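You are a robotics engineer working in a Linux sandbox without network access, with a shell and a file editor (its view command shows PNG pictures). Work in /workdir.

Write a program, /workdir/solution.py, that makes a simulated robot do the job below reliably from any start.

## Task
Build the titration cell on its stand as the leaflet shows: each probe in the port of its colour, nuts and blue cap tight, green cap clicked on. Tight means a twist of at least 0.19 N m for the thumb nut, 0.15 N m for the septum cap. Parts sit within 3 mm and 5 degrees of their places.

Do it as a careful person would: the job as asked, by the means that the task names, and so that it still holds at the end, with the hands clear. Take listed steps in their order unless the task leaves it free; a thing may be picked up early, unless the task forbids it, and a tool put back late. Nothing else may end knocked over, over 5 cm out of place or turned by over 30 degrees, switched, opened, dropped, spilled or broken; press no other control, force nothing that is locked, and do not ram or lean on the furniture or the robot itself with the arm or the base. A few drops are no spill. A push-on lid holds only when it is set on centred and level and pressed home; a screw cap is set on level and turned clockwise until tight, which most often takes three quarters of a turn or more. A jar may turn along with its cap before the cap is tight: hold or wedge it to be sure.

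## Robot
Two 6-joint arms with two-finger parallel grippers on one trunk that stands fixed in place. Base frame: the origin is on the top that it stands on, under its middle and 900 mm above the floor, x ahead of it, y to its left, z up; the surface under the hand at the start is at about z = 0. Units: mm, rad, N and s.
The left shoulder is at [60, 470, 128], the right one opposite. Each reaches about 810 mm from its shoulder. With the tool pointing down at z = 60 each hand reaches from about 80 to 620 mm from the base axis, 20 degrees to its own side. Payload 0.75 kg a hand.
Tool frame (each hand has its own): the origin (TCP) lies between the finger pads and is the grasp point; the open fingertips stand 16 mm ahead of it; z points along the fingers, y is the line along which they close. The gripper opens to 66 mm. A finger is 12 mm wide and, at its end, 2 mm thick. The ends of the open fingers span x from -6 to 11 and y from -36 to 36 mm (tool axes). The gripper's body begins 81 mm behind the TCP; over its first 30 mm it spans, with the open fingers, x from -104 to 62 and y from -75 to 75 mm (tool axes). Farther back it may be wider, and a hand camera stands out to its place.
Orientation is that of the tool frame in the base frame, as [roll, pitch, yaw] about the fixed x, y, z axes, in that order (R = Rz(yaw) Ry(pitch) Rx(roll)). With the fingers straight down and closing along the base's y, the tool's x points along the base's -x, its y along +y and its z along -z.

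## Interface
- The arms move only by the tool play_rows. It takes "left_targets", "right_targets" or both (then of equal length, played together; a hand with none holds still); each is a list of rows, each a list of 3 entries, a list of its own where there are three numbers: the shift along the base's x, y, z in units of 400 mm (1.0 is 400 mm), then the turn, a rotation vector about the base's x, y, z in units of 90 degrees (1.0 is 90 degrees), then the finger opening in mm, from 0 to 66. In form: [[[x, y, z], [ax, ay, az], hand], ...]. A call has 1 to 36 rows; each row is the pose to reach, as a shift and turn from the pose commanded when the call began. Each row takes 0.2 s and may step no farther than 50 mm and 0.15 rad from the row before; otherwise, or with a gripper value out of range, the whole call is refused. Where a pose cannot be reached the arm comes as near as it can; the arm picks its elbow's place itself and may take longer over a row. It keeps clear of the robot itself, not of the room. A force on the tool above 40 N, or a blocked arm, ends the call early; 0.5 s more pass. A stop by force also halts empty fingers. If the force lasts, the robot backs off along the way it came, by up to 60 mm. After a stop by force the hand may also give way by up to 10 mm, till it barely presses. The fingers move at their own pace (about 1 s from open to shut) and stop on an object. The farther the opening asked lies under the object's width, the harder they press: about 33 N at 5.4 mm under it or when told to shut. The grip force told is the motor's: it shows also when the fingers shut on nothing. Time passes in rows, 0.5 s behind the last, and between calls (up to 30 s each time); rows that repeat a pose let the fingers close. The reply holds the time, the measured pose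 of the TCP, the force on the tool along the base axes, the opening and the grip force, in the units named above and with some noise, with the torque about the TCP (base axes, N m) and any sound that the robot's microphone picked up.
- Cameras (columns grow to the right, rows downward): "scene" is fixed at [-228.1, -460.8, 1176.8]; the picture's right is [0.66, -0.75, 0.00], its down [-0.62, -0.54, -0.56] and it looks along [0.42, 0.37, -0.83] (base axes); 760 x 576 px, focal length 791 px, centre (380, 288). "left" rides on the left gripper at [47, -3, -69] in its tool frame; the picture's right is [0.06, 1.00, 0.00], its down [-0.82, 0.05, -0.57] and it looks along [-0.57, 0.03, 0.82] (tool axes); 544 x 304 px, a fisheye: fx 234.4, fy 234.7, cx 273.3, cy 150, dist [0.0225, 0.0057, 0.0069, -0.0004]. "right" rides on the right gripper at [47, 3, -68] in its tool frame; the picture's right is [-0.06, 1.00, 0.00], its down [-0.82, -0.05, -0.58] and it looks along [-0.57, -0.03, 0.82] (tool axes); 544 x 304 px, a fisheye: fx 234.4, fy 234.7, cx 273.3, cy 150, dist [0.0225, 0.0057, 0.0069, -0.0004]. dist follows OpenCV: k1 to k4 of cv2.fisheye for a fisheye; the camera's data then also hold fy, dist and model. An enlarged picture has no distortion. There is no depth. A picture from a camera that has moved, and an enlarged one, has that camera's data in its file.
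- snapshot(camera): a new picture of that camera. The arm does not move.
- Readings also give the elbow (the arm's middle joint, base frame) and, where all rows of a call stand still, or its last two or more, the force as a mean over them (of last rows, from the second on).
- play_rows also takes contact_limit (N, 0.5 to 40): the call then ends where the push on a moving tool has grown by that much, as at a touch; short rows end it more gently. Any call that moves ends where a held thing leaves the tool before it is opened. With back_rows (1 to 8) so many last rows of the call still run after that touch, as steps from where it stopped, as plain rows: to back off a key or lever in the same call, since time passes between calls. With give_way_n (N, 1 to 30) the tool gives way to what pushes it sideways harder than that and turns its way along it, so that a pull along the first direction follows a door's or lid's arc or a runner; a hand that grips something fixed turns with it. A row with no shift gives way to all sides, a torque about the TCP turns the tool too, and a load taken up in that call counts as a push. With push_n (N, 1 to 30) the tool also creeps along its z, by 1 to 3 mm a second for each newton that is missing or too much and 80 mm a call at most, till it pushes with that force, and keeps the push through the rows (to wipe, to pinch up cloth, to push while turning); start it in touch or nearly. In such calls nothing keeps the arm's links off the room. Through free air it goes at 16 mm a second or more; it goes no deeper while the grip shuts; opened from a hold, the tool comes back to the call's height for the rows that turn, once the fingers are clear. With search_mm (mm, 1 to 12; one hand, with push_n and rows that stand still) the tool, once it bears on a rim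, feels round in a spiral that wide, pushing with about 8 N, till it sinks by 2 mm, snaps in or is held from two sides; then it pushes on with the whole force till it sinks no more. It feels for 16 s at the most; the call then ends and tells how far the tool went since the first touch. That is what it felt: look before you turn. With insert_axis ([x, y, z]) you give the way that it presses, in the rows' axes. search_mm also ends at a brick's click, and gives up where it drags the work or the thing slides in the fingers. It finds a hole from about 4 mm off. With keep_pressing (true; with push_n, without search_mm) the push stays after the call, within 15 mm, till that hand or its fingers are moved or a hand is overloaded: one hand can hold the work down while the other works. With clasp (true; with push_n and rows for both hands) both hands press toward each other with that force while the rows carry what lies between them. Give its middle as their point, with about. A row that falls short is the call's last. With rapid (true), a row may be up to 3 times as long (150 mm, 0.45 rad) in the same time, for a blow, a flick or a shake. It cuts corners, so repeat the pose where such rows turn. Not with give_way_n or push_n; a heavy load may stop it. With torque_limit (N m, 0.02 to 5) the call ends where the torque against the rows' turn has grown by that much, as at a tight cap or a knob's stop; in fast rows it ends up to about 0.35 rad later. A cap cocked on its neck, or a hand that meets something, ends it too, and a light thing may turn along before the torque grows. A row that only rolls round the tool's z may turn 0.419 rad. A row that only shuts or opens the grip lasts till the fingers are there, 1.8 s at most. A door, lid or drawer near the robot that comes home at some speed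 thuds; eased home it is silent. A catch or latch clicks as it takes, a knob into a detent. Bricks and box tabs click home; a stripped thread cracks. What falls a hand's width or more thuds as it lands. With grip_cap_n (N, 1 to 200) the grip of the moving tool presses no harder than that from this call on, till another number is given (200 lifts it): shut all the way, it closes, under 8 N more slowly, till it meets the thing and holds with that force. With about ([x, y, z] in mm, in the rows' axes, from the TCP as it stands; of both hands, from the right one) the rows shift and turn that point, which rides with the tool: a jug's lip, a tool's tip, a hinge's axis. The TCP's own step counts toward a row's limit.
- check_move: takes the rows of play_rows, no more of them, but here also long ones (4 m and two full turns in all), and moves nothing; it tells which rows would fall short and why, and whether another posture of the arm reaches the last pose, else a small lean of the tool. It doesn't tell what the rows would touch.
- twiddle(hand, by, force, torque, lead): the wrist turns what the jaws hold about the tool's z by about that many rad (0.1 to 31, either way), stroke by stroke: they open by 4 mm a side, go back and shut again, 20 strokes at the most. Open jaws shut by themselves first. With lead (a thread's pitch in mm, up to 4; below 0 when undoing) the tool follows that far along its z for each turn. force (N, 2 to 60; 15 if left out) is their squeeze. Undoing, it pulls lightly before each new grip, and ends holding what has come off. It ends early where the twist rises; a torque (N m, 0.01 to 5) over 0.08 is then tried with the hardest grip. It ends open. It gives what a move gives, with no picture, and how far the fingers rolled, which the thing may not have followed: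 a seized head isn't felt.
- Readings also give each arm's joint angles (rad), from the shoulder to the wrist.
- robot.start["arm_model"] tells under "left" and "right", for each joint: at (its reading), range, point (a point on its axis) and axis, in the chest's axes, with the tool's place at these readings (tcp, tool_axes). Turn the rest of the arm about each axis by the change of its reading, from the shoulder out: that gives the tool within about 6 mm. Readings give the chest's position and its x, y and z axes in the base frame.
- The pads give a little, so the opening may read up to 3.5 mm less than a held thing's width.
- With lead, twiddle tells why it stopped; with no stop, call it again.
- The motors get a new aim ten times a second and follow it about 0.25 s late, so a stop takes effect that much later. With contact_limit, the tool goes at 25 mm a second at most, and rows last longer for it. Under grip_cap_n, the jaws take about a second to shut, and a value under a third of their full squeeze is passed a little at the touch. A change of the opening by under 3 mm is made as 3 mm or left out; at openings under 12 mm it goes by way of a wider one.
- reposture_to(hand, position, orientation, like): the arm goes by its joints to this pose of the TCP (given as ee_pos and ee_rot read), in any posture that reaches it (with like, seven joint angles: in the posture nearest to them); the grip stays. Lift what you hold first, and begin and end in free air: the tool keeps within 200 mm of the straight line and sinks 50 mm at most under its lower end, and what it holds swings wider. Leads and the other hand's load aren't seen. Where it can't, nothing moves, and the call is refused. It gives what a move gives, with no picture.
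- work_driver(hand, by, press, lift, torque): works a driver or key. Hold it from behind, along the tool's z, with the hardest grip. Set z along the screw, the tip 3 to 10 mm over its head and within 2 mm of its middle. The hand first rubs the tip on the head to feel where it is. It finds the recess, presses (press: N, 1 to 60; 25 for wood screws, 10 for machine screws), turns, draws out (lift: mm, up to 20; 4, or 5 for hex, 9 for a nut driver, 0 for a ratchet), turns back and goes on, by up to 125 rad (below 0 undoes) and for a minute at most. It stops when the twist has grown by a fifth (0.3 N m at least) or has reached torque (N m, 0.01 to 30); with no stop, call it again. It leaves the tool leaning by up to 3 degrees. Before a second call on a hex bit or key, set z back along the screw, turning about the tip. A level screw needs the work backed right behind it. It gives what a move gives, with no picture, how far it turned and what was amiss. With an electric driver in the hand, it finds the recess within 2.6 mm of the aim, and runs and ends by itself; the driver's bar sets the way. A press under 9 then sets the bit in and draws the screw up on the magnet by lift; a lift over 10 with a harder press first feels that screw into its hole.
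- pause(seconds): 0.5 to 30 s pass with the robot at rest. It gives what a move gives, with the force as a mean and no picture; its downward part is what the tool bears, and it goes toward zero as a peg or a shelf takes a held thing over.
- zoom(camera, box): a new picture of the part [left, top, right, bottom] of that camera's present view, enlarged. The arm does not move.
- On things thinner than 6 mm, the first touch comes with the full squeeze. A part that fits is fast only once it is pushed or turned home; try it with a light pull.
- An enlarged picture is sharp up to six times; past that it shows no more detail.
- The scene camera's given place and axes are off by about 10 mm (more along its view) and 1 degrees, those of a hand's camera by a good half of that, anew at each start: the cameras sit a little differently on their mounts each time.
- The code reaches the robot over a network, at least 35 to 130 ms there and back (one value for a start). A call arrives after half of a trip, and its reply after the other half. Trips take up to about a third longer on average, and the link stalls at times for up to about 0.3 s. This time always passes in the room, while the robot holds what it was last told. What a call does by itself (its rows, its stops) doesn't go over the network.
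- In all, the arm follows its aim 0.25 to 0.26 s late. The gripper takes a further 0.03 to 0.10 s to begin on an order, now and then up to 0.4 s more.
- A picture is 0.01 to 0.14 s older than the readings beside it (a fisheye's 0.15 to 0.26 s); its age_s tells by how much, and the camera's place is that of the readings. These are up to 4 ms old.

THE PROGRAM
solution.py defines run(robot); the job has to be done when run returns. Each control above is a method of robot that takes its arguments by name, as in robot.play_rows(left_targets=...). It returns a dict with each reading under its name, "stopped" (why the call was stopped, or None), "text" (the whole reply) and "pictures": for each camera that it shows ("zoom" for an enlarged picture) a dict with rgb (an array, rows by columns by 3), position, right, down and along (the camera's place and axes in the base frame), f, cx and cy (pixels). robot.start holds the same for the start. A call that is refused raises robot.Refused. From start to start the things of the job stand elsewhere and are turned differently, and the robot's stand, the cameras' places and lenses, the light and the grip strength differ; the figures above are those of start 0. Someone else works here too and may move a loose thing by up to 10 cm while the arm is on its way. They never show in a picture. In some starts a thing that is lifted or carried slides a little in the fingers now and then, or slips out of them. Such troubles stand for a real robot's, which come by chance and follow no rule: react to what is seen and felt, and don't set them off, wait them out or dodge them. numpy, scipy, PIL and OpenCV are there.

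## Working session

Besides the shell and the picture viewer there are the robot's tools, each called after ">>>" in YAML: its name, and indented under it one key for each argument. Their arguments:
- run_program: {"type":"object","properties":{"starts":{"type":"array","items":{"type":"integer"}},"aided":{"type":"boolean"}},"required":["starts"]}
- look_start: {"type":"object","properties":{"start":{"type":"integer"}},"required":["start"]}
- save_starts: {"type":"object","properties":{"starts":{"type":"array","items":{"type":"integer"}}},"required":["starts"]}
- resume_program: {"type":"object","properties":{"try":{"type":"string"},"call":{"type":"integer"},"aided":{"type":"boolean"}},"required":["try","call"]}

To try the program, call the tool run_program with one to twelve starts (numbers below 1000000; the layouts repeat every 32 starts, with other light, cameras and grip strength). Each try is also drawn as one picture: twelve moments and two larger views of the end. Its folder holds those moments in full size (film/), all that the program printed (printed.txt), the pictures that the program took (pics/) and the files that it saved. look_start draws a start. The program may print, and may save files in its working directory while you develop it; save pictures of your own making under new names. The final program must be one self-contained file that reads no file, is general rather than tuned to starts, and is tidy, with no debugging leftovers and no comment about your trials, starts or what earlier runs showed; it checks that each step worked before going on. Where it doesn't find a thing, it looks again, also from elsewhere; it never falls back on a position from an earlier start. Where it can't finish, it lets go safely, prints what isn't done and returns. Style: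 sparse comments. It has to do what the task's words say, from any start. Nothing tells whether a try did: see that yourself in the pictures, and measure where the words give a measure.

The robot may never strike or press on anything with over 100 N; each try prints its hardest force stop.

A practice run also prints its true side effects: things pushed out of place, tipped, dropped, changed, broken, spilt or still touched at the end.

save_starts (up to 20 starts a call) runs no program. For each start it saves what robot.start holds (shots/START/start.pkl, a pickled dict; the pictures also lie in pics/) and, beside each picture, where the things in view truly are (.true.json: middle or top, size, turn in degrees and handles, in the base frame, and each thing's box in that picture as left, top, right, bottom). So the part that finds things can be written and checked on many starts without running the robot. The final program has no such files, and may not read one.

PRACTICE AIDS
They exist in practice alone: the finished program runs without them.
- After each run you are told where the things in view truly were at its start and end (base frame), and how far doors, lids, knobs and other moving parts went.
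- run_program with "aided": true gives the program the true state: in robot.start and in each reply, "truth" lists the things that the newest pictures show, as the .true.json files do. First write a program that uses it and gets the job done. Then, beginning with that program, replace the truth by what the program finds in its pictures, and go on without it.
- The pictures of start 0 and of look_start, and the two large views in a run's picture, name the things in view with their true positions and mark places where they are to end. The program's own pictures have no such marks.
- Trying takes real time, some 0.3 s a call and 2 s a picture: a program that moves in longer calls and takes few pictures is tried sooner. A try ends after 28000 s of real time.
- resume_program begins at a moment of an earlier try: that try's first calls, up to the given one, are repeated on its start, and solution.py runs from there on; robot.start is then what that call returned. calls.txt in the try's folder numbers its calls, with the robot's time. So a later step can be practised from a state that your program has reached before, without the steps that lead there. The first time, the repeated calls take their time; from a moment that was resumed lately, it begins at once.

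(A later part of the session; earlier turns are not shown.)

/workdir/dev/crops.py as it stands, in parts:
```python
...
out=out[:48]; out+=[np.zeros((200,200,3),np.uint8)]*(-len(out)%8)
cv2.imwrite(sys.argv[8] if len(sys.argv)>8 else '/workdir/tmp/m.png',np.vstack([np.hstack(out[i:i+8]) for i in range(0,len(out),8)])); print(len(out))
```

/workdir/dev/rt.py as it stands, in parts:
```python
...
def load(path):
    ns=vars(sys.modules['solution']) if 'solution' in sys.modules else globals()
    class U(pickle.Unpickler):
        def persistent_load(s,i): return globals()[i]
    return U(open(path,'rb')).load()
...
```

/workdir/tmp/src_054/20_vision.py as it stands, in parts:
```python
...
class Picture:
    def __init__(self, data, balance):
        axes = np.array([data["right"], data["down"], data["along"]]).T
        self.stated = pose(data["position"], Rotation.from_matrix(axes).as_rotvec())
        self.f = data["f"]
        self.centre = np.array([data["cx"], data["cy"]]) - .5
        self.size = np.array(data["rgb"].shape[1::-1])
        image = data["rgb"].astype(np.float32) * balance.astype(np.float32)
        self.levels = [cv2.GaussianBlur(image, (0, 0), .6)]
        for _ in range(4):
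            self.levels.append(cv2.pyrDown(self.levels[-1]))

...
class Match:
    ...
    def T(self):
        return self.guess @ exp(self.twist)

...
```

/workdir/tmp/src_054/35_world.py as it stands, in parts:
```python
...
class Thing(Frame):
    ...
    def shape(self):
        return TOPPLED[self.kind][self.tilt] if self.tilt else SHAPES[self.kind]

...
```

View /workdir/runs/054_start328/film.png

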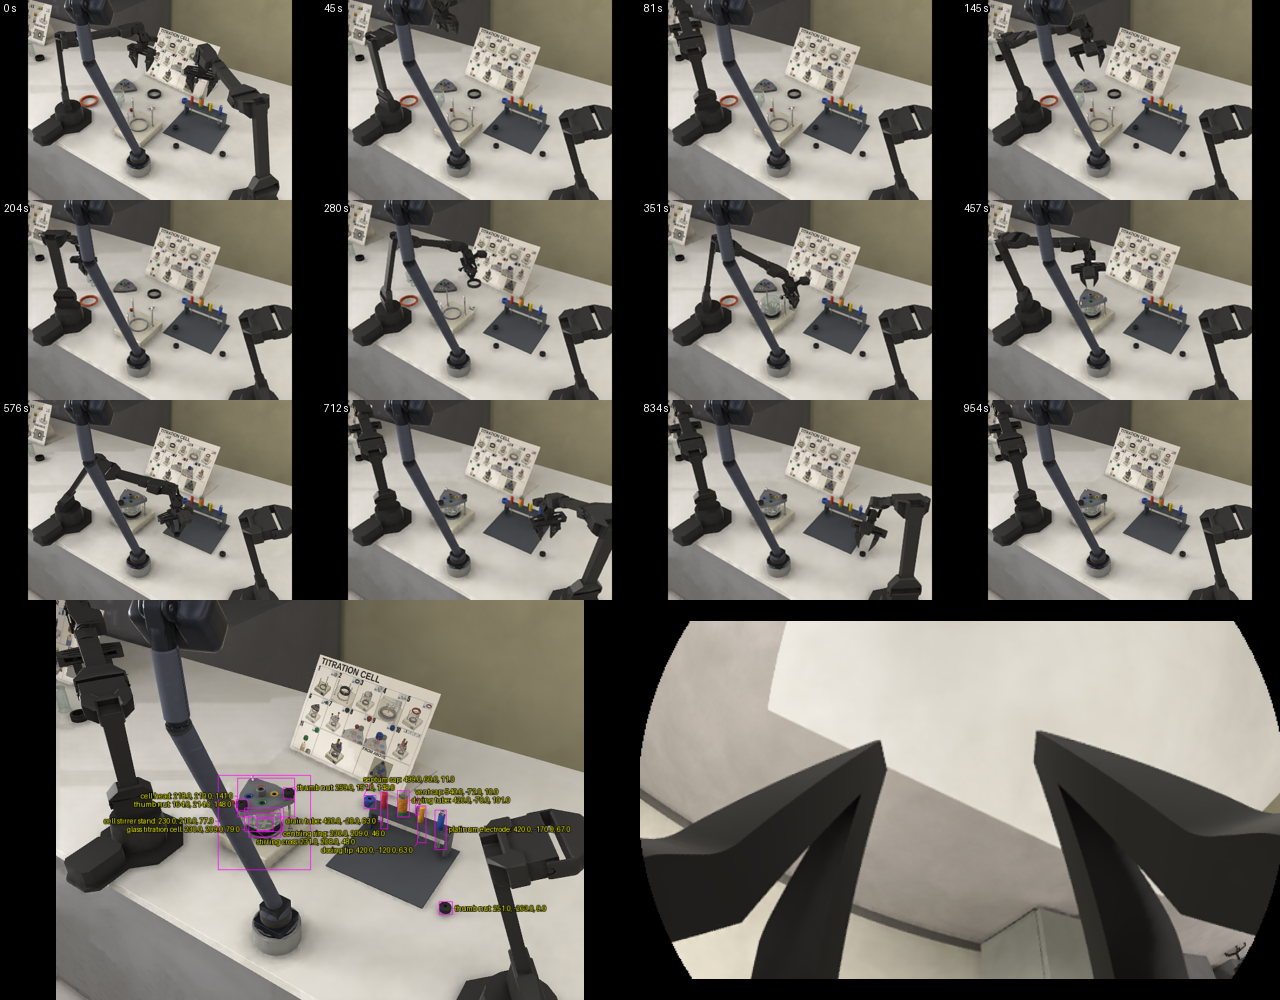

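```bash
cd /workdir; python - <<'EOF'
import json,glob,cv2,numpy as np
fs=sorted(glob.glob('runs/054_start328/pics/*_zoom.json'),key=lambda f:int(f.split('/')[-1].split('_')[0]))
out=[]
for f in fs:
    n=int(f.split('/')[-1].split('_')[0])
    if n<395: continue
    d=json.load(open(f)); p=np.array(d['position']); a=np.array(d['along'])
    R=np.array([d['right'],d['down'],d['along']]); im=cv2.imread(f[:-4]+'png')
    ray=R.T@np.array([(im.shape[1]/2-d['cx'])/d['f'],(im.shape[0]/2-d['cy'])/d['f'],1]); hit=p+ray*(10-p[2])/ray[2]
    print(n,p.round(),hit.round()[:2])
    c=cv2.resize(im,(260,195)); cv2.putText(c,str(n),(2,14),0,.5,(0,255,255),1); out.append(c)
out=out[:42]; out+=[np.zeros((195,260,3),np.uint8)]*(-len(out)%6)
cv2.imwrite('tmp/m.png',np.vstack([np.hstack(out[i:i+6]) for i in range(0,len(out),6)]))
EOF
cat src/35_world.py
```

```text
396 [-564. -477.  903.] [257. 274.]
397 [303. 129. 269.] [229. 175.]
403 [ 248. -288.  156.] [ 286. -250.]
404 [ 248. -288.  156.] [ 283. -252.]
405 [ 248. -288.  156.] [ 286. -247.]
406 [-564. -477.  903.] [ 239. -254.]
408 [ 248. -288.  112.] [ 278. -258.]
409 [ 248. -288.  112.] [ 275. -259.]
410 [ 248. -288.  112.] [ 275. -265.]
411 [-564. -477.  903.] [ 239. -254.]
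419 [ 238. -296.  147.] [ 290. -243.]
420 [ 238. -296.  147.] [ 301. -232.]
421 [ 238. -296.  147.] [ 301. -235.]
422 [-564. -477.  903.] [ 239. -254.]
424 [ 238. -296.  102.] [ 276. -258.]
425 [ 238. -296.  102.] [ 281. -254.]
426 [ 238. -296.  102.] [ 279. -260.]
427 [-564. -477.  903.] [ 239. -254.]
434 [ 248. -288.  158.] [ 287. -250.]
435 [ 248. -288.  158.] [ 284. -251.]
436 [ 248. -288.  158.] [ 288. -246.]
437 [-564. -477.  903.] [ 239. -254.]
439 [ 248. -286.  111.] [ 278. -258.]
440 [ 248. -286.  111.] [ 275. -258.]
441 [ 248. -287.  110.] [ 275. -264.]
442 [-564. -477.  903.] [ 239. -254.]
450 [ 239. -296.  148.] [ 293. -241.]
451 [ 239. -296.  148.] [ 305. -231.]
452 [ 239. -296.  148.] [ 302. -234.]
453 [-564. -477.  903.] [ 239. -254.]
455 [ 237. -298.  100.] [ 276. -259.]
456 [ 237. -298.  100.] [ 279. -256.]
457 [ 237. -298.  100.] [ 278. -261.]
458 [-564. -477.  903.] [ 239. -254.]
466 [ 248. -287.  157.] [ 288. -250.]
467 [ 248. -287.  157.] [ 286. -251.]
468 [ 248. -287.  158.] [ 288. -245.]
469 [-564. -477.  903.] [ 239. -254.]
471 [ 245. -287.  110.] [ 277. -257.]
472 [ 245. -287.  110.] [ 274. -260.]
473 [ 245. -287.  110.] [ 273. -265.]
474 [-564. -477.  903.] [ 239. -254.]
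485 [ 357. -259.  136.] [ 245. -259.]
486 [ 357. -259.  136.] [ 230. -254.]
487 [ 357. -259.  136.] [ 238. -242.]
488 [-564. -477.  903.] [ 239. -254.]
490 [ 358. -259.   90.] [ 284. -259.]
491 [ 358. -259.   90.] [ 281. -251.]
492 [ 358. -259.   90.] [ 285. -256.]
493 [-564. -477.  903.] [ 239. -254.]
502 [ 236. -298.  148.] [ 290. -245.]
503 [ 236. -298.  148.] [ 302. -234.]
504 [ 236. -298.  148.] [ 300. -235.]
505 [-564. -477.  903.] [ 239. -254.]
507 [ 236. -299.  100.] [ 276. -260.]
508 [ 236. -299.   99.] [ 278. -256.]
509 [ 236. -299.   99.] [ 277. -262.]
510 [-564. -477.  903.] [ 239. -254.]
519 [ 357. -258.  135.] [ 244. -258.]
520 [ 357. -258.  135.] [ 229. -254.]
521 [ 357. -258.  135.] [ 237. -243.]
522 [-564. -477.  903.] [ 239. -254.]
524 [ 357. -258.   88.] [ 284. -258.]
525 [ 357. -258.   88.] [ 281. -252.]
526 [ 357. -258.   88.] [ 286. -255.]
527 [-564. -477.  903.] [ 239. -254.]
537 [ 364. -259.  124.] [ 213. -258.]
538 [ 364. -259.  124.] [ 206. -252.]
539 [ 364. -259.  124.] [ 219. -240.]
540 [-564. -477.  903.] [ 239. -254.]
542 [ 365. -259.   78.] [ 284. -259.]
543 [ 365. -259.   78.] [ 275. -252.]
544 [ 365. -259.   78.] [ 280. -255.]
545 [-564. -477.  903.] [ 239. -254.]
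553 [ 368. -258.  115.] [ 176. -258.]
554 [ 368. -258.  115.] [ 179. -246.]
555 [ 368. -258.  115.] [ 197. -240.]
556 [-564. -477.  903.] [ 239. -254.]
558 [ 368. -259.   67.] [ 284. -259.]
559 [ 368. -259.   67.] [ 269. -252.]
560 [ 368. -259.   67.] [ 275. -255.]
561 [-564. -477.  903.] [ 239. -254.]
572 [ 356. -258.  136.] [ 243. -258.]
573 [ 356. -258.  136.] [ 229. -253.]
574 [ 356. -258.  136.] [ 236. -245.]
575 [-564. -477.  903.] [ 239. -254.]
577 [ 355. -259.   89.] [ 283. -260.]
578 [ 355. -259.   88.] [ 279. -250.]
579 [ 355. -259.   88.] [ 283. -256.]
580 [-564. -477.  903.] [ 239. -254.]
587 [ 363. -258.  125.] [ 209. -259.]
588 [ 363. -258.  125.] [ 204. -253.]
589 [ 364. -258.  125.] [ 216. -242.]
590 [-564. -477.  903.] [ 239. -254.]
592 [ 363. -258.   78.] [ 283. -258.]
593 [ 363. -258.   78.] [ 273. -253.]
594 [ 363. -258.   78.] [ 278. -255.]
595 [-564. -477.  903.] [ 239. -254.]
602 [ 370. -258.  109.] [ 147. -257.]
603 [ 370. -258.  109.] [ 152. -241.]
604 [ 370. -258.  109.] [ 175. -243.]
605 [-564. -477.  903.] [ 239. -254.]
607 [ 370. -258.   60.] [ 281. -258.]
608 [ 370. -258.   60.] [ 264. -254.]
609 [ 370. -258.   60.] [ 271. -254.]
610 [-564. -477.  903.] [ 239. -254.]
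618 [ 367. -259.  115.] [ 175. -259.]
619 [ 367. -259.  115.] [ 178. -247.]
620 [ 367. -259.  115.] [ 197. -237.]
621 [-564. -477.  903.] [ 239. -254.]
623 [ 367. -259.   68.] [ 281. -259.]
624 [ 367. -259.   68.] [ 266. -253.]
625 [ 367. -259.   68.] [ 273. -255.]
626 [-564. -477.  903.] [ 239. -254.]
class Limb:
    """An arm's true pose: its readings, the offsets and sag of its joints, and what these leave over."""
    DOUBT = np.r_[np.array([1.3, 1.3, 1.3, 2, 2, 2]) * DEG, 0, .002, .004, .01, .01, 0]
    SLOP = spread(.25, .25, 1.2, 1.2)

    def __init__(self, belief, side):
        self.side, self.errors, self.width = side, np.zeros(12), 66.0
        belief.enrol(self, 12)
        belief.blend(self.index, np.zeros((12, Belief.SIZE)), self.DOUBT)
        self.read(np.zeros(6))
        self.tool = Frame(belief, self, sigma=self.SLOP)
        self.mount = Frame(belief, self.tool)
        self.last_look = None

    def read(self, q):
        self.q, self.load = q, gravity_load(chain(self.side, q))
        self.nudge(0)

    def nudge(self, change):
        self.errors = self.errors + change
        self.angles = self.q + self.errors[:6] + self.errors[6:] * self.load
        self.frames = chain(self.side, self.angles)
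        self.T = self.frames[-1]

    def jacobian(self):
        J, twists = GROUND.jacobian(), joint_twists(self.frames)
        J[:, self.index] = np.hstack([twists, twists * self.load])
        return J

    def as_read(self, angles):
        return angles - self.errors[:6] - self.errors[6:] * gravity_load(chain(self.side, angles))

    def allows(self, angles, spare=SPARE):
        if angles is None:
            return False
        q = (angles - self.errors[:6]) * (SIDES[self.side], 1, 1, 1, 1, 1)
        return (q > LOWEST + spare).all() and (q < HIGHEST - spare).all()

    def age(self):
        """What a picture told of the leftover error fades as the arm moves away."""
        if self.last_look is not None:
            moved = pose_miss(self.last_look, self.T)
            keep = np.exp(-(norm(moved[3:]) + 200 * norm(moved[:3]) + 1) / 600)
            self.tool.local = exp(log(self.tool.local) * keep)
            self.tool.loosen(self.SLOP * np.sqrt(1 - keep ** 2), keep)
        self.last_look = self.T

    def bodies(self):
        return [(UPPER_ARM, self.frames[1]), (FOREARM, self.frames[2]), (HAND, self.tool.T)]


class Thing(Frame):
    def __init__(self, belief, kind):
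        super().__init__(belief)
        self.kind, self.tilt, self.tilt_votes = kind, 0, {}
        self.known, self.snapped, self.credit = False, False, 0
        self.origin, self.haunts = None, {}
        self.votes = np.zeros(TELLTALES[kind][0]) if kind in TELLTALES else np.array([np.inf, 0])

    @property
    def shape(self):
        return TOPPLED[self.kind][self.tilt] if self.tilt else SHAPES[self.kind]

    @property
    def certainty(self):
        """How much more speaks for its believed turn than for one that looks alike."""
        return self.votes[0] - self.votes[1:].max()

    @property
    def fitted(self):
        return isinstance(self.parent, Thing) and self.parent.kind != "rack"

    @property
    def held(self):
        return self.parent is not GROUND and not isinstance(self.parent, Thing)

    @property
    def middle(self):
        return carry(self.T, self.shape.middle)

    @property
    def base(self):
        """The lowest of the things that carry it."""
        return self.parent.base if isinstance(self.parent, Thing) else self

    def unsettle(self):
        """Allows for its having been nudged."""
        lift = .02 if self.parent is GROUND else 1
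        self.loosen(spread(4 * lift, 5 * (self.shape.turn > 0), 5, 2.5 * lift))


LEAFLET_LEAN = 30 * DEG
LEAFLET = Shape([Solid([(x, y, z) for x in (-213, 213)
                        for y, z in ((-4, 0), (150, 267), (157, 265), (195, 0))])])
# How dark the leaflet is printed, in squares of 17 mm.
LEAFLET_PRINT = np.array([list(row) for row in (
    "244544444443311111111110 233444344443322111221111 211243124422244113431232 "
    "111212343224413334314511 135423675225423555324521 256523444335424656424521 "
    "333323234423334455433321 322242114521254224642211 237411231212322253213411 "
    "136411452125732397225511 135311452356654676424521 322231221344455556522311 "
    "321251011521112234542111 113111015940011126874101 115210015851001017984000 "
    "013211025651000017774000 114431112321111123333111 ").split()], np.float32)
TABLE = np.array([(x, y, 0.0) for x in range(60, 900, 160) for y in range(-640, 641, 160)])

# Round stand-ins by which the large things are found before their turn is known.
BLOBS = {kind: Shape([drum(radius, 0, height, .1, colour)]) for kind, radius, height, colour in
         (("stand", 92, 30, BEIGE), ("rack", 130, 4, GREY), ("head", 60, 14, GREY))}
BLOBS["glass"] = glass_shape(GREEN * 7)
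LOADED_RACK = Shape(SHAPES["rack"].solids, [SHAPES[kind].edges + np.outer(np.eye(6)[0], slot)
                                            for kind, slot in SLOTS.items()], 2 * np.pi)
# The rack's flat mat hides nothing.
OCCLUDERS = SHAPES | {"rack": Shape(SHAPES["rack"].solids[1:])}
# How much of its outline a thing has to show to be found.
NEEDED = dict.fromkeys(SHAPES, .72) | {"stand": .55, "rack": .62, "head": .65, "glass": .48}
COVERS = {"centring ring": "glass", "glass": "seal ring", "cross": "seal ring", "septum": "blue cap"}
Find = namedtuple("Find", "score match T tilt doubt")


class World:
    """Where everything is, as far as the pictures have shown."""

    def __init__(self):
        self.belief = Belief()
        self.limbs = {side: Limb(self.belief, side) for side in SIDES}
        self.scene, self.camera = Frame(self.belief), Frame(self.belief)
        self.things = [Thing(self.belief, kind) for kind in SHAPES for _ in range(3 if kind == "nut" else 1)]
        self.leaflet, self.leaflet_score = None, 0.0
        self.balance, self.picture, self.source = {}, None, None

    def __getitem__(self, kind):
        return next(thing for thing in self.things if thing.kind == kind)

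    def group(self, thing):
        return [other for other in self.things if other is thing or other.rides_on(thing)]

    def declare(self, thing, known):
        for member in self.group(thing):
            member.known, member.credit, member.tilt_votes = known, 1, {}

    def marker(self, thing):
        """What a thing is best known by: the stand hides under its head."""
        return self["head"] if self["head"].fitted and thing is self["stand"] else thing

    def fixtures(self):
        out = [(MAST, np.eye(4))] + [(FOOT, pose(shoulder(side) * (1, 1, 0))) for side in SIDES]
        return out + ([] if self.leaflet is None else [(LEAFLET, self.leaflet)])

    def take_in(self, source, data):
        """Makes a picture the present one."""
        first = source not in self.balance
        if first:
            self.balance[source] = balance_of(data["rgb"])
        self.picture, self.source = Picture(data, self.balance[source]), source
        stated = self.picture.stated
        if source == "scene":
            if first:
                self.scene.reset(GROUND, stated, np.r_[np.full(3, .7 * DEG), 8, 8, 13])
            self.camera.reset(self.scene, np.eye(4), np.r_[np.full(3, 1e-4), .1, .1, .5])
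            return
        limb = self.limbs[source]
        if first:
            limb.stated_mount = inv(chain(source, limb.q)[-1]) @ stated
            limb.mount.reset(limb.tool, limb.stated_mount, np.r_[np.full(3, .4 * DEG), 4.5, 4, 7.5])
        limb.read(follow(source, limb.q, stated @ inv(limb.stated_mount)))
        limb.age()
        self.camera.reset(limb.mount, np.eye(4), np.r_[np.full(3, 3e-4), .05, .05, .05])

    def blockers(self, thing):
        out = [(shape, T, 8) for shape, T in self.fixtures()]
        for side, limb in self.limbs.items():
            own = side == self.source
            out += [(shape, T, 8) for shape, T in limb.bodies()[:1 if own else 3]]
            out.append((finger_shapes(round(limb.width)), limb.tool.T, .5 if own else 3))
        out += [(OCCLUDERS[other.kind], other.T, -.5 if other.parent is thing or thing.parent is other else 1)
                for other in self.things if other.known and other is not thing
                and (thing.kind, other.kind) != ("cross", "glass")]
        back = inv(self.camera.T)
        return [(shape, back @ T, grow) for shape, T, grow in out]

    def match(self, frame, shape, blockers, doubt=0.0):
        T, J = self.belief.relate(self.camera, frame)
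        return Match(self.picture, shape, T, J @ self.belief.P @ J.T + np.diag(np.ones(6) * doubt ** 2), blockers)

    def accept(self, frame, match):
        T, J = self.belief.relate(self.camera, frame)
        offset = log(inv(T) @ match.guess)
        floor = .08 + .25 * T[2, 3] / match.picture.f
        blur = np.linalg.inv(np.eye(6) + match.info * spread(.15, .1, floor, floor) ** 2)
        pull = (match.info + match.prior) @ match.twist + match.info @ offset
        self.belief.correct(J, blur @ match.info, blur @ pull)

    def see_fingers(self):
        limb = self.limbs[self.source]
        match = self.match(limb.tool, fingertips(limb.width), [])
        if match.score > .78 and match.surprise < 30:
            self.accept(limb.tool, match)
        return match

    def track(self, thing):
        """Looks for a known thing where it is believed to be; a loose one that is missing there loses credit."""
        match = self.match(thing, self.looks(thing), self.blockers(thing))
        vague = np.sqrt(np.diag(match.spread)[3:].sum()) > 15
        needed = NEEDED[thing.kind] - (0 if thing.kind == "glass" else .08 if vague or match.shape.reverse > 0 else .17)
        match.seen = match.score > needed and match.surprise < 30 and match.shown > (.4 if vague else .15)
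        match.missed = not match.seen and match.shown > .4
        if match.seen:
            self.accept(thing, match)
            thing.credit = np.clip(thing.credit + (match.shown > .4), 0, 3)
            self.vote(thing)
        elif match.shown > .7 and match.score < needed - .1 and thing.parent is GROUND and len(self.group(thing)) == 1:
            thing.credit -= 1
        return match

    def vote(self, thing):
        """Weighs the turns in which a thing looks alike, and turns it round if another has more for it."""
        if thing.certainty > 3 or thing.held:
            return
        count, marks = TELLTALES[thing.kind]
        turns = [rot(EZ * 2 * np.pi * k / count) for k in range(count)]
        T, blockers = inv(self.camera.T) @ thing.T, self.blockers(thing)
        doubt = np.diag(spread(.2, 1.5, 2, 1) ** 2)
        matches = [Match(self.picture, marks, T @ turn, doubt, blockers) for turn in turns]
        thing.votes += [(match.score - .3) * match.shown for match in matches]
        best = thing.votes.argmax()
        if best:
            thing.base.reset(GROUND, thing.base.T @ turns[best], spread(.15, 3, 6, .2))
            thing.votes = np.roll(thing.votes, -best)

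    def track_all(self):
        """Tracks the things that show most clearly first."""
        known = [thing for thing in self.things if thing.known and self.looks(thing)]
        return {thing: self.track(thing) for thing in sorted(
            known, key=lambda t: (t.kind in ("stand", "glass", "cross"), -t.shape.radius))}

    def looks(self, thing):
        """The shape by which a thing is tracked in the present picture, or None where it shows too poorly."""
        near, cover = self.source != "scene", COVERS.get(thing.kind)
        if cover and thing.fitted and self[cover].fitted:
            return None
        if thing.fitted and thing.kind in PROBE_TOPS:
            return PROBE_TOPS[thing.kind]
        if thing.kind not in ("glass", "cross") or thing.parent is GROUND and not near:
            return thing.shape
        if not near or thing.held:
            return None
        if thing.kind == "glass":
            return GLASS_FLOOR if thing.fitted and self["cross"].parent is not GROUND else GLASS_RIM
        return CROSS_TOP if thing.fitted else CROSS_NEAR

    def ground_at(self, thing, place):
        """Height at which a thing rests at a place, and the doubt of its pose there."""
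        rack, size = self["rack"], thing.shape.width / 2
        if rack.known and thing is not rack:
            outside = (abs(carry(inv(rack.T), place)[:2]) - (125, 110)).max()
            if outside < -size - 10:
                return 4.0, spread(.3, 0, 0, .3)
            if outside < size + 10:
                return 2.0, spread(min(8, 110 / size), 0, 0, 2)
        return 0.0, spread(.15, 0, 0, .2)

    def scan(self, shape, cells, reach, step):
        """Poses on the table, within reach of the cells, at which the picture looks most like the shape."""
        picture, back, found = self.picture, inv(self.camera.T), []
        side = np.arange(-reach, reach + step / 2, step)
        shifts = np.stack(np.meshgrid(side, side, [0]), -1).reshape(-1, 3)
        for cell in cells:
            middle = cell + EZ * shape.middle[2]
            slides = picture.pixel(carry(back, middle + shifts))
            if not (picture.inside(slides).any() and 60 < carry(back, middle)[2] < picture.f * shape.radius / 6):
                continue
            slides = (slides - picture.pixel(carry(back, middle))).astype(np.float32)
            for yaw in np.arange(0, shape.turn + 1e-3, 2 * step / shape.radius):
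                T = back @ pose(cell, EZ * yaw)
                points, normals, colours = shape.outline(inv(T)[:3, 3], 24 + int(shape.radius / 4))
                uv, normals, scale = picture.project(T, points, normals)
                uv = uv.astype(np.float32)[:, None] + slides
                score = picture.support(uv, normals, colours, max(1, .6 * step * np.median(scale)))
                score = score.mean(0).reshape(len(side), -1)
                peaks = np.flatnonzero((score == cv2.dilate(score, np.ones((7, 7)))) & (score > .2))
                found += [(score.flat[i], cell + shifts[i], yaw) for i in peaks]
        return [entry[1:] for entry in sorted(found, key=lambda entry: -entry[0])[:200]]

    def is_free(self, thing, place):
        """Whether the thing could stand there without being inside another."""
        height = 1.5 if thing.shape.width > 70 else 8
        points = place + np.vstack([circle(.3 * thing.shape.width, height, n=6), height * EZ])
        others = [(t.shape, t.T) for t in self.things if t.known and t is not thing] + self.fixtures()
        return not any(norm(carry(T, shape.middle) - place) < shape.radius + thing.shape.radius
                       and shape.distance(carry(inv(T), points)).min() < 0 for shape, T in others)

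    def discover(self, thing, cells=TABLE):
        """Searches the present picture for a thing whose place is not known."""
        marker = self.marker(thing)
        offset = inv(thing.T) @ marker.T
        shape = LOADED_RACK if thing.kind == "rack" else SHAPES[marker.kind]
        blockers, back = self.blockers(thing), inv(self.camera.T)
        step, reach = np.clip(shape.radius / 6, 2.8, 7.5), 80
        probes = shape.surface(8)[thin(len(shape.surface(8)), 30)]

        def best(found, count):
            return list(islice(((place, yaw) for place, yaw in found if self.is_free(marker, place) and in_view(
                self.picture, back @ pose(place, EZ * yaw), probes, blockers).mean() > .4), count))

        blob = BLOBS.get(marker.kind)
        found = self.scan(blob or shape, cells + EZ * offset[2, 3], reach, blob.radius / 5 if blob else step)
        if blob and shape.turn:
            found = self.scan(shape, [place for place, _ in best(found, 3)], blob.radius / 2.5, step)
        places = best(found, 6)
        for shapes, count, margin in (({0: shape}, 6, 0), (TOPPLED.get(thing.kind, {}), 3, .08)):
            finds = [self.best_find(thing, tilt, shapes[tilt], *place, step * .7)
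                     for tilt in shapes for place in places[:count]]
            finds = [find for find in finds if find.score > NEEDED[marker.kind] + margin]
            if finds:
                self.adopt(thing, max(finds, key=lambda find: find.score))
                return True
        return False

    def best_find(self, thing, tilt, shape, place, yaw, side):
        """The best match of a thing that rests within about side of a place: upright, or toppled to any side."""
        kind, blockers, back = self.marker(thing).kind, self.blockers(thing), inv(self.camera.T)
        height, doubt = self.ground_at(thing, place)

        def suppose(turn):
            T = pose(place + EZ * height, EZ * turn)
            ray = inv(back @ T)[:3, 3] * .02
            wide = np.diag((doubt + spread(1, (12 if tilt else 5) * (shape.turn > 0), side, 1)) ** 2)
            wide[3:, 3:] += np.outer(ray, ray)
            match = Match(self.picture, shape, back @ T, wide, blockers)
            likely = (match.score and match.surprise < 40 and norm(match.twist[:2]) < 20 * DEG
                      and (kind not in ("nut", "centring ring") or match.is_black()))
            score = match.score * min(1, match.shown + (.5 if kind in BLOBS else .3))
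            return Find(score * likely, match, T, tilt, doubt)

        turns = np.arange(0, shape.turn + 1e-3, 33 * DEG) if tilt else [yaw]
        return max(map(suppose, turns), key=lambda find: find.score)

    def adopt(self, thing, find):
        marker, thing.tilt = self.marker(thing), find.tilt
        doubt = find.doubt + spread(0, 15 * (thing.shape.turn > 0), 80, 0)
        thing.reset(GROUND, find.T @ inv(marker.T) @ thing.T, doubt)
        self.accept(marker, find.match)
        if thing.kind == "rack":
            for kind, slot in SLOTS.items():
                if self[kind].parent is GROUND:
                    self[kind].reset(thing, pose(slot), spread(1, 0, 1, .3))
                    self[kind].haunts[thing] = pose(slot)
        self.declare(thing, True)
        if marker.kind in TELLTALES:
            marker.votes[:] = 0
            self.vote(marker)

    def reconsider(self, thing):
        """Adds up how well close pictures show a small part upright or toppled. Tells whether that changes its pose."""
        if thing.kind not in TOPPLED or thing.parent is not GROUND:
            return False
        finds = [self.best_find(thing, tilt, shape, thing.middle * (1, 1, 0), 0, 2.5)
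                 for tilt, shape in ({0: SHAPES[thing.kind]} | TOPPLED[thing.kind]).items()]
        if max(find.score for find in finds) < NEEDED[thing.kind]:
            return False
        votes = {find.tilt: thing.tilt_votes.get(find.tilt, 0) + find.score - .05 * (find.tilt > 0) for find in finds}
        find = max(finds, key=lambda find: votes[find.tilt])
        turned = thing.shape.turn and abs(yaw_of(inv(thing.T) @ self.camera.T @ find.match.T)) > 25 * DEG
        changed = find.score > NEEDED[thing.kind] + .05 * (find.tilt > 0) and (find.tilt != thing.tilt or turned)
        if changed:
            self.adopt(thing, find)
        thing.tilt_votes = votes
        return changed

    def discover_all(self, credit=0):
        """Searches for the leaflet, and for the things that are unknown or have less than that credit."""
        self.find_leaflet()
        for thing in self.things:
            if thing.parent is GROUND and thing.kind not in SLOTS and not (thing.known and thing.credit >= credit):
                self.discover(thing)

    def is_surveyed(self):
        return self.leaflet is not None and all(t.known and t.credit > 1 and t.certainty > .4 for t in self.things)

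    def recover(self, thing, guesses, doubt):
        """Searches the present picture for a missing thing in some likely poses, each given with its parent."""
        def suppose(guess):
            thing.reset(*guess, doubt)
            return self.match(thing, self.looks(thing) or thing.shape, self.blockers(thing))

        last = thing.parent, thing.local
        found = [(match.score - match.surprise / 300, guess) for guess in guesses for match in [suppose(guess)]
                 if match.score > NEEDED[thing.kind] - .08 and match.shown > .3 and match.surprise < 30]
        if found:
            self.accept(thing, suppose(max(found, key=lambda entry: entry[0])[1]))
            self.declare(thing, True)
        else:
            thing.reset(*last, doubt)
        return bool(found)

    def find_leaflet(self):
        """Slides the leaflet's print over planes that lean as it does. Later pictures count for more."""
        picture, back = self.picture, inv(self.camera.T)
        self.leaflet_score = max(self.leaflet_score - .01, .53)
        rows, columns = LEAFLET_PRINT.shape
        across, up = np.meshgrid(np.arange(-700, 700, 8.67), (rows - np.arange(rows)) * 17.46)
        for yaw, depth in product(np.radians([a + b for a in (-90, 90) for b in range(-24, 25, 3)]),
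                                  range(-900, 900, 8)):
            T = rot(EZ * yaw) @ pose(EY * depth)
            if not 150 < T[0, 3] < 900 or inv(back @ T)[:3, 3] @ (0, -np.cos(LEAFLET_LEAN), .5) < 100:
                continue
            points = np.stack([across, up * np.sin(LEAFLET_LEAN), up * np.cos(LEAFLET_LEAN)], -1)
            uv = picture.pixel(carry(back @ T, points))
            dark = -picture.sample(uv, int(np.clip(np.log2(12 * picture.f / norm((back @ T)[:3, 3])), 0, 4))).sum(-1)
            dark = np.maximum(dark - np.percentile(dark, 30), 0) ** .5
            for half in (0, 1):
                score = cv2.matchTemplate(dark[:, half::2].copy(), LEAFLET_PRINT ** .5, cv2.TM_CCOEFF_NORMED)[0]
                if score.max() > self.leaflet_score:
                    middle = across[0, half::2][score.argmax():][:columns].mean()
                    self.leaflet, self.leaflet_score = T @ pose(EX * middle), score.max()
```

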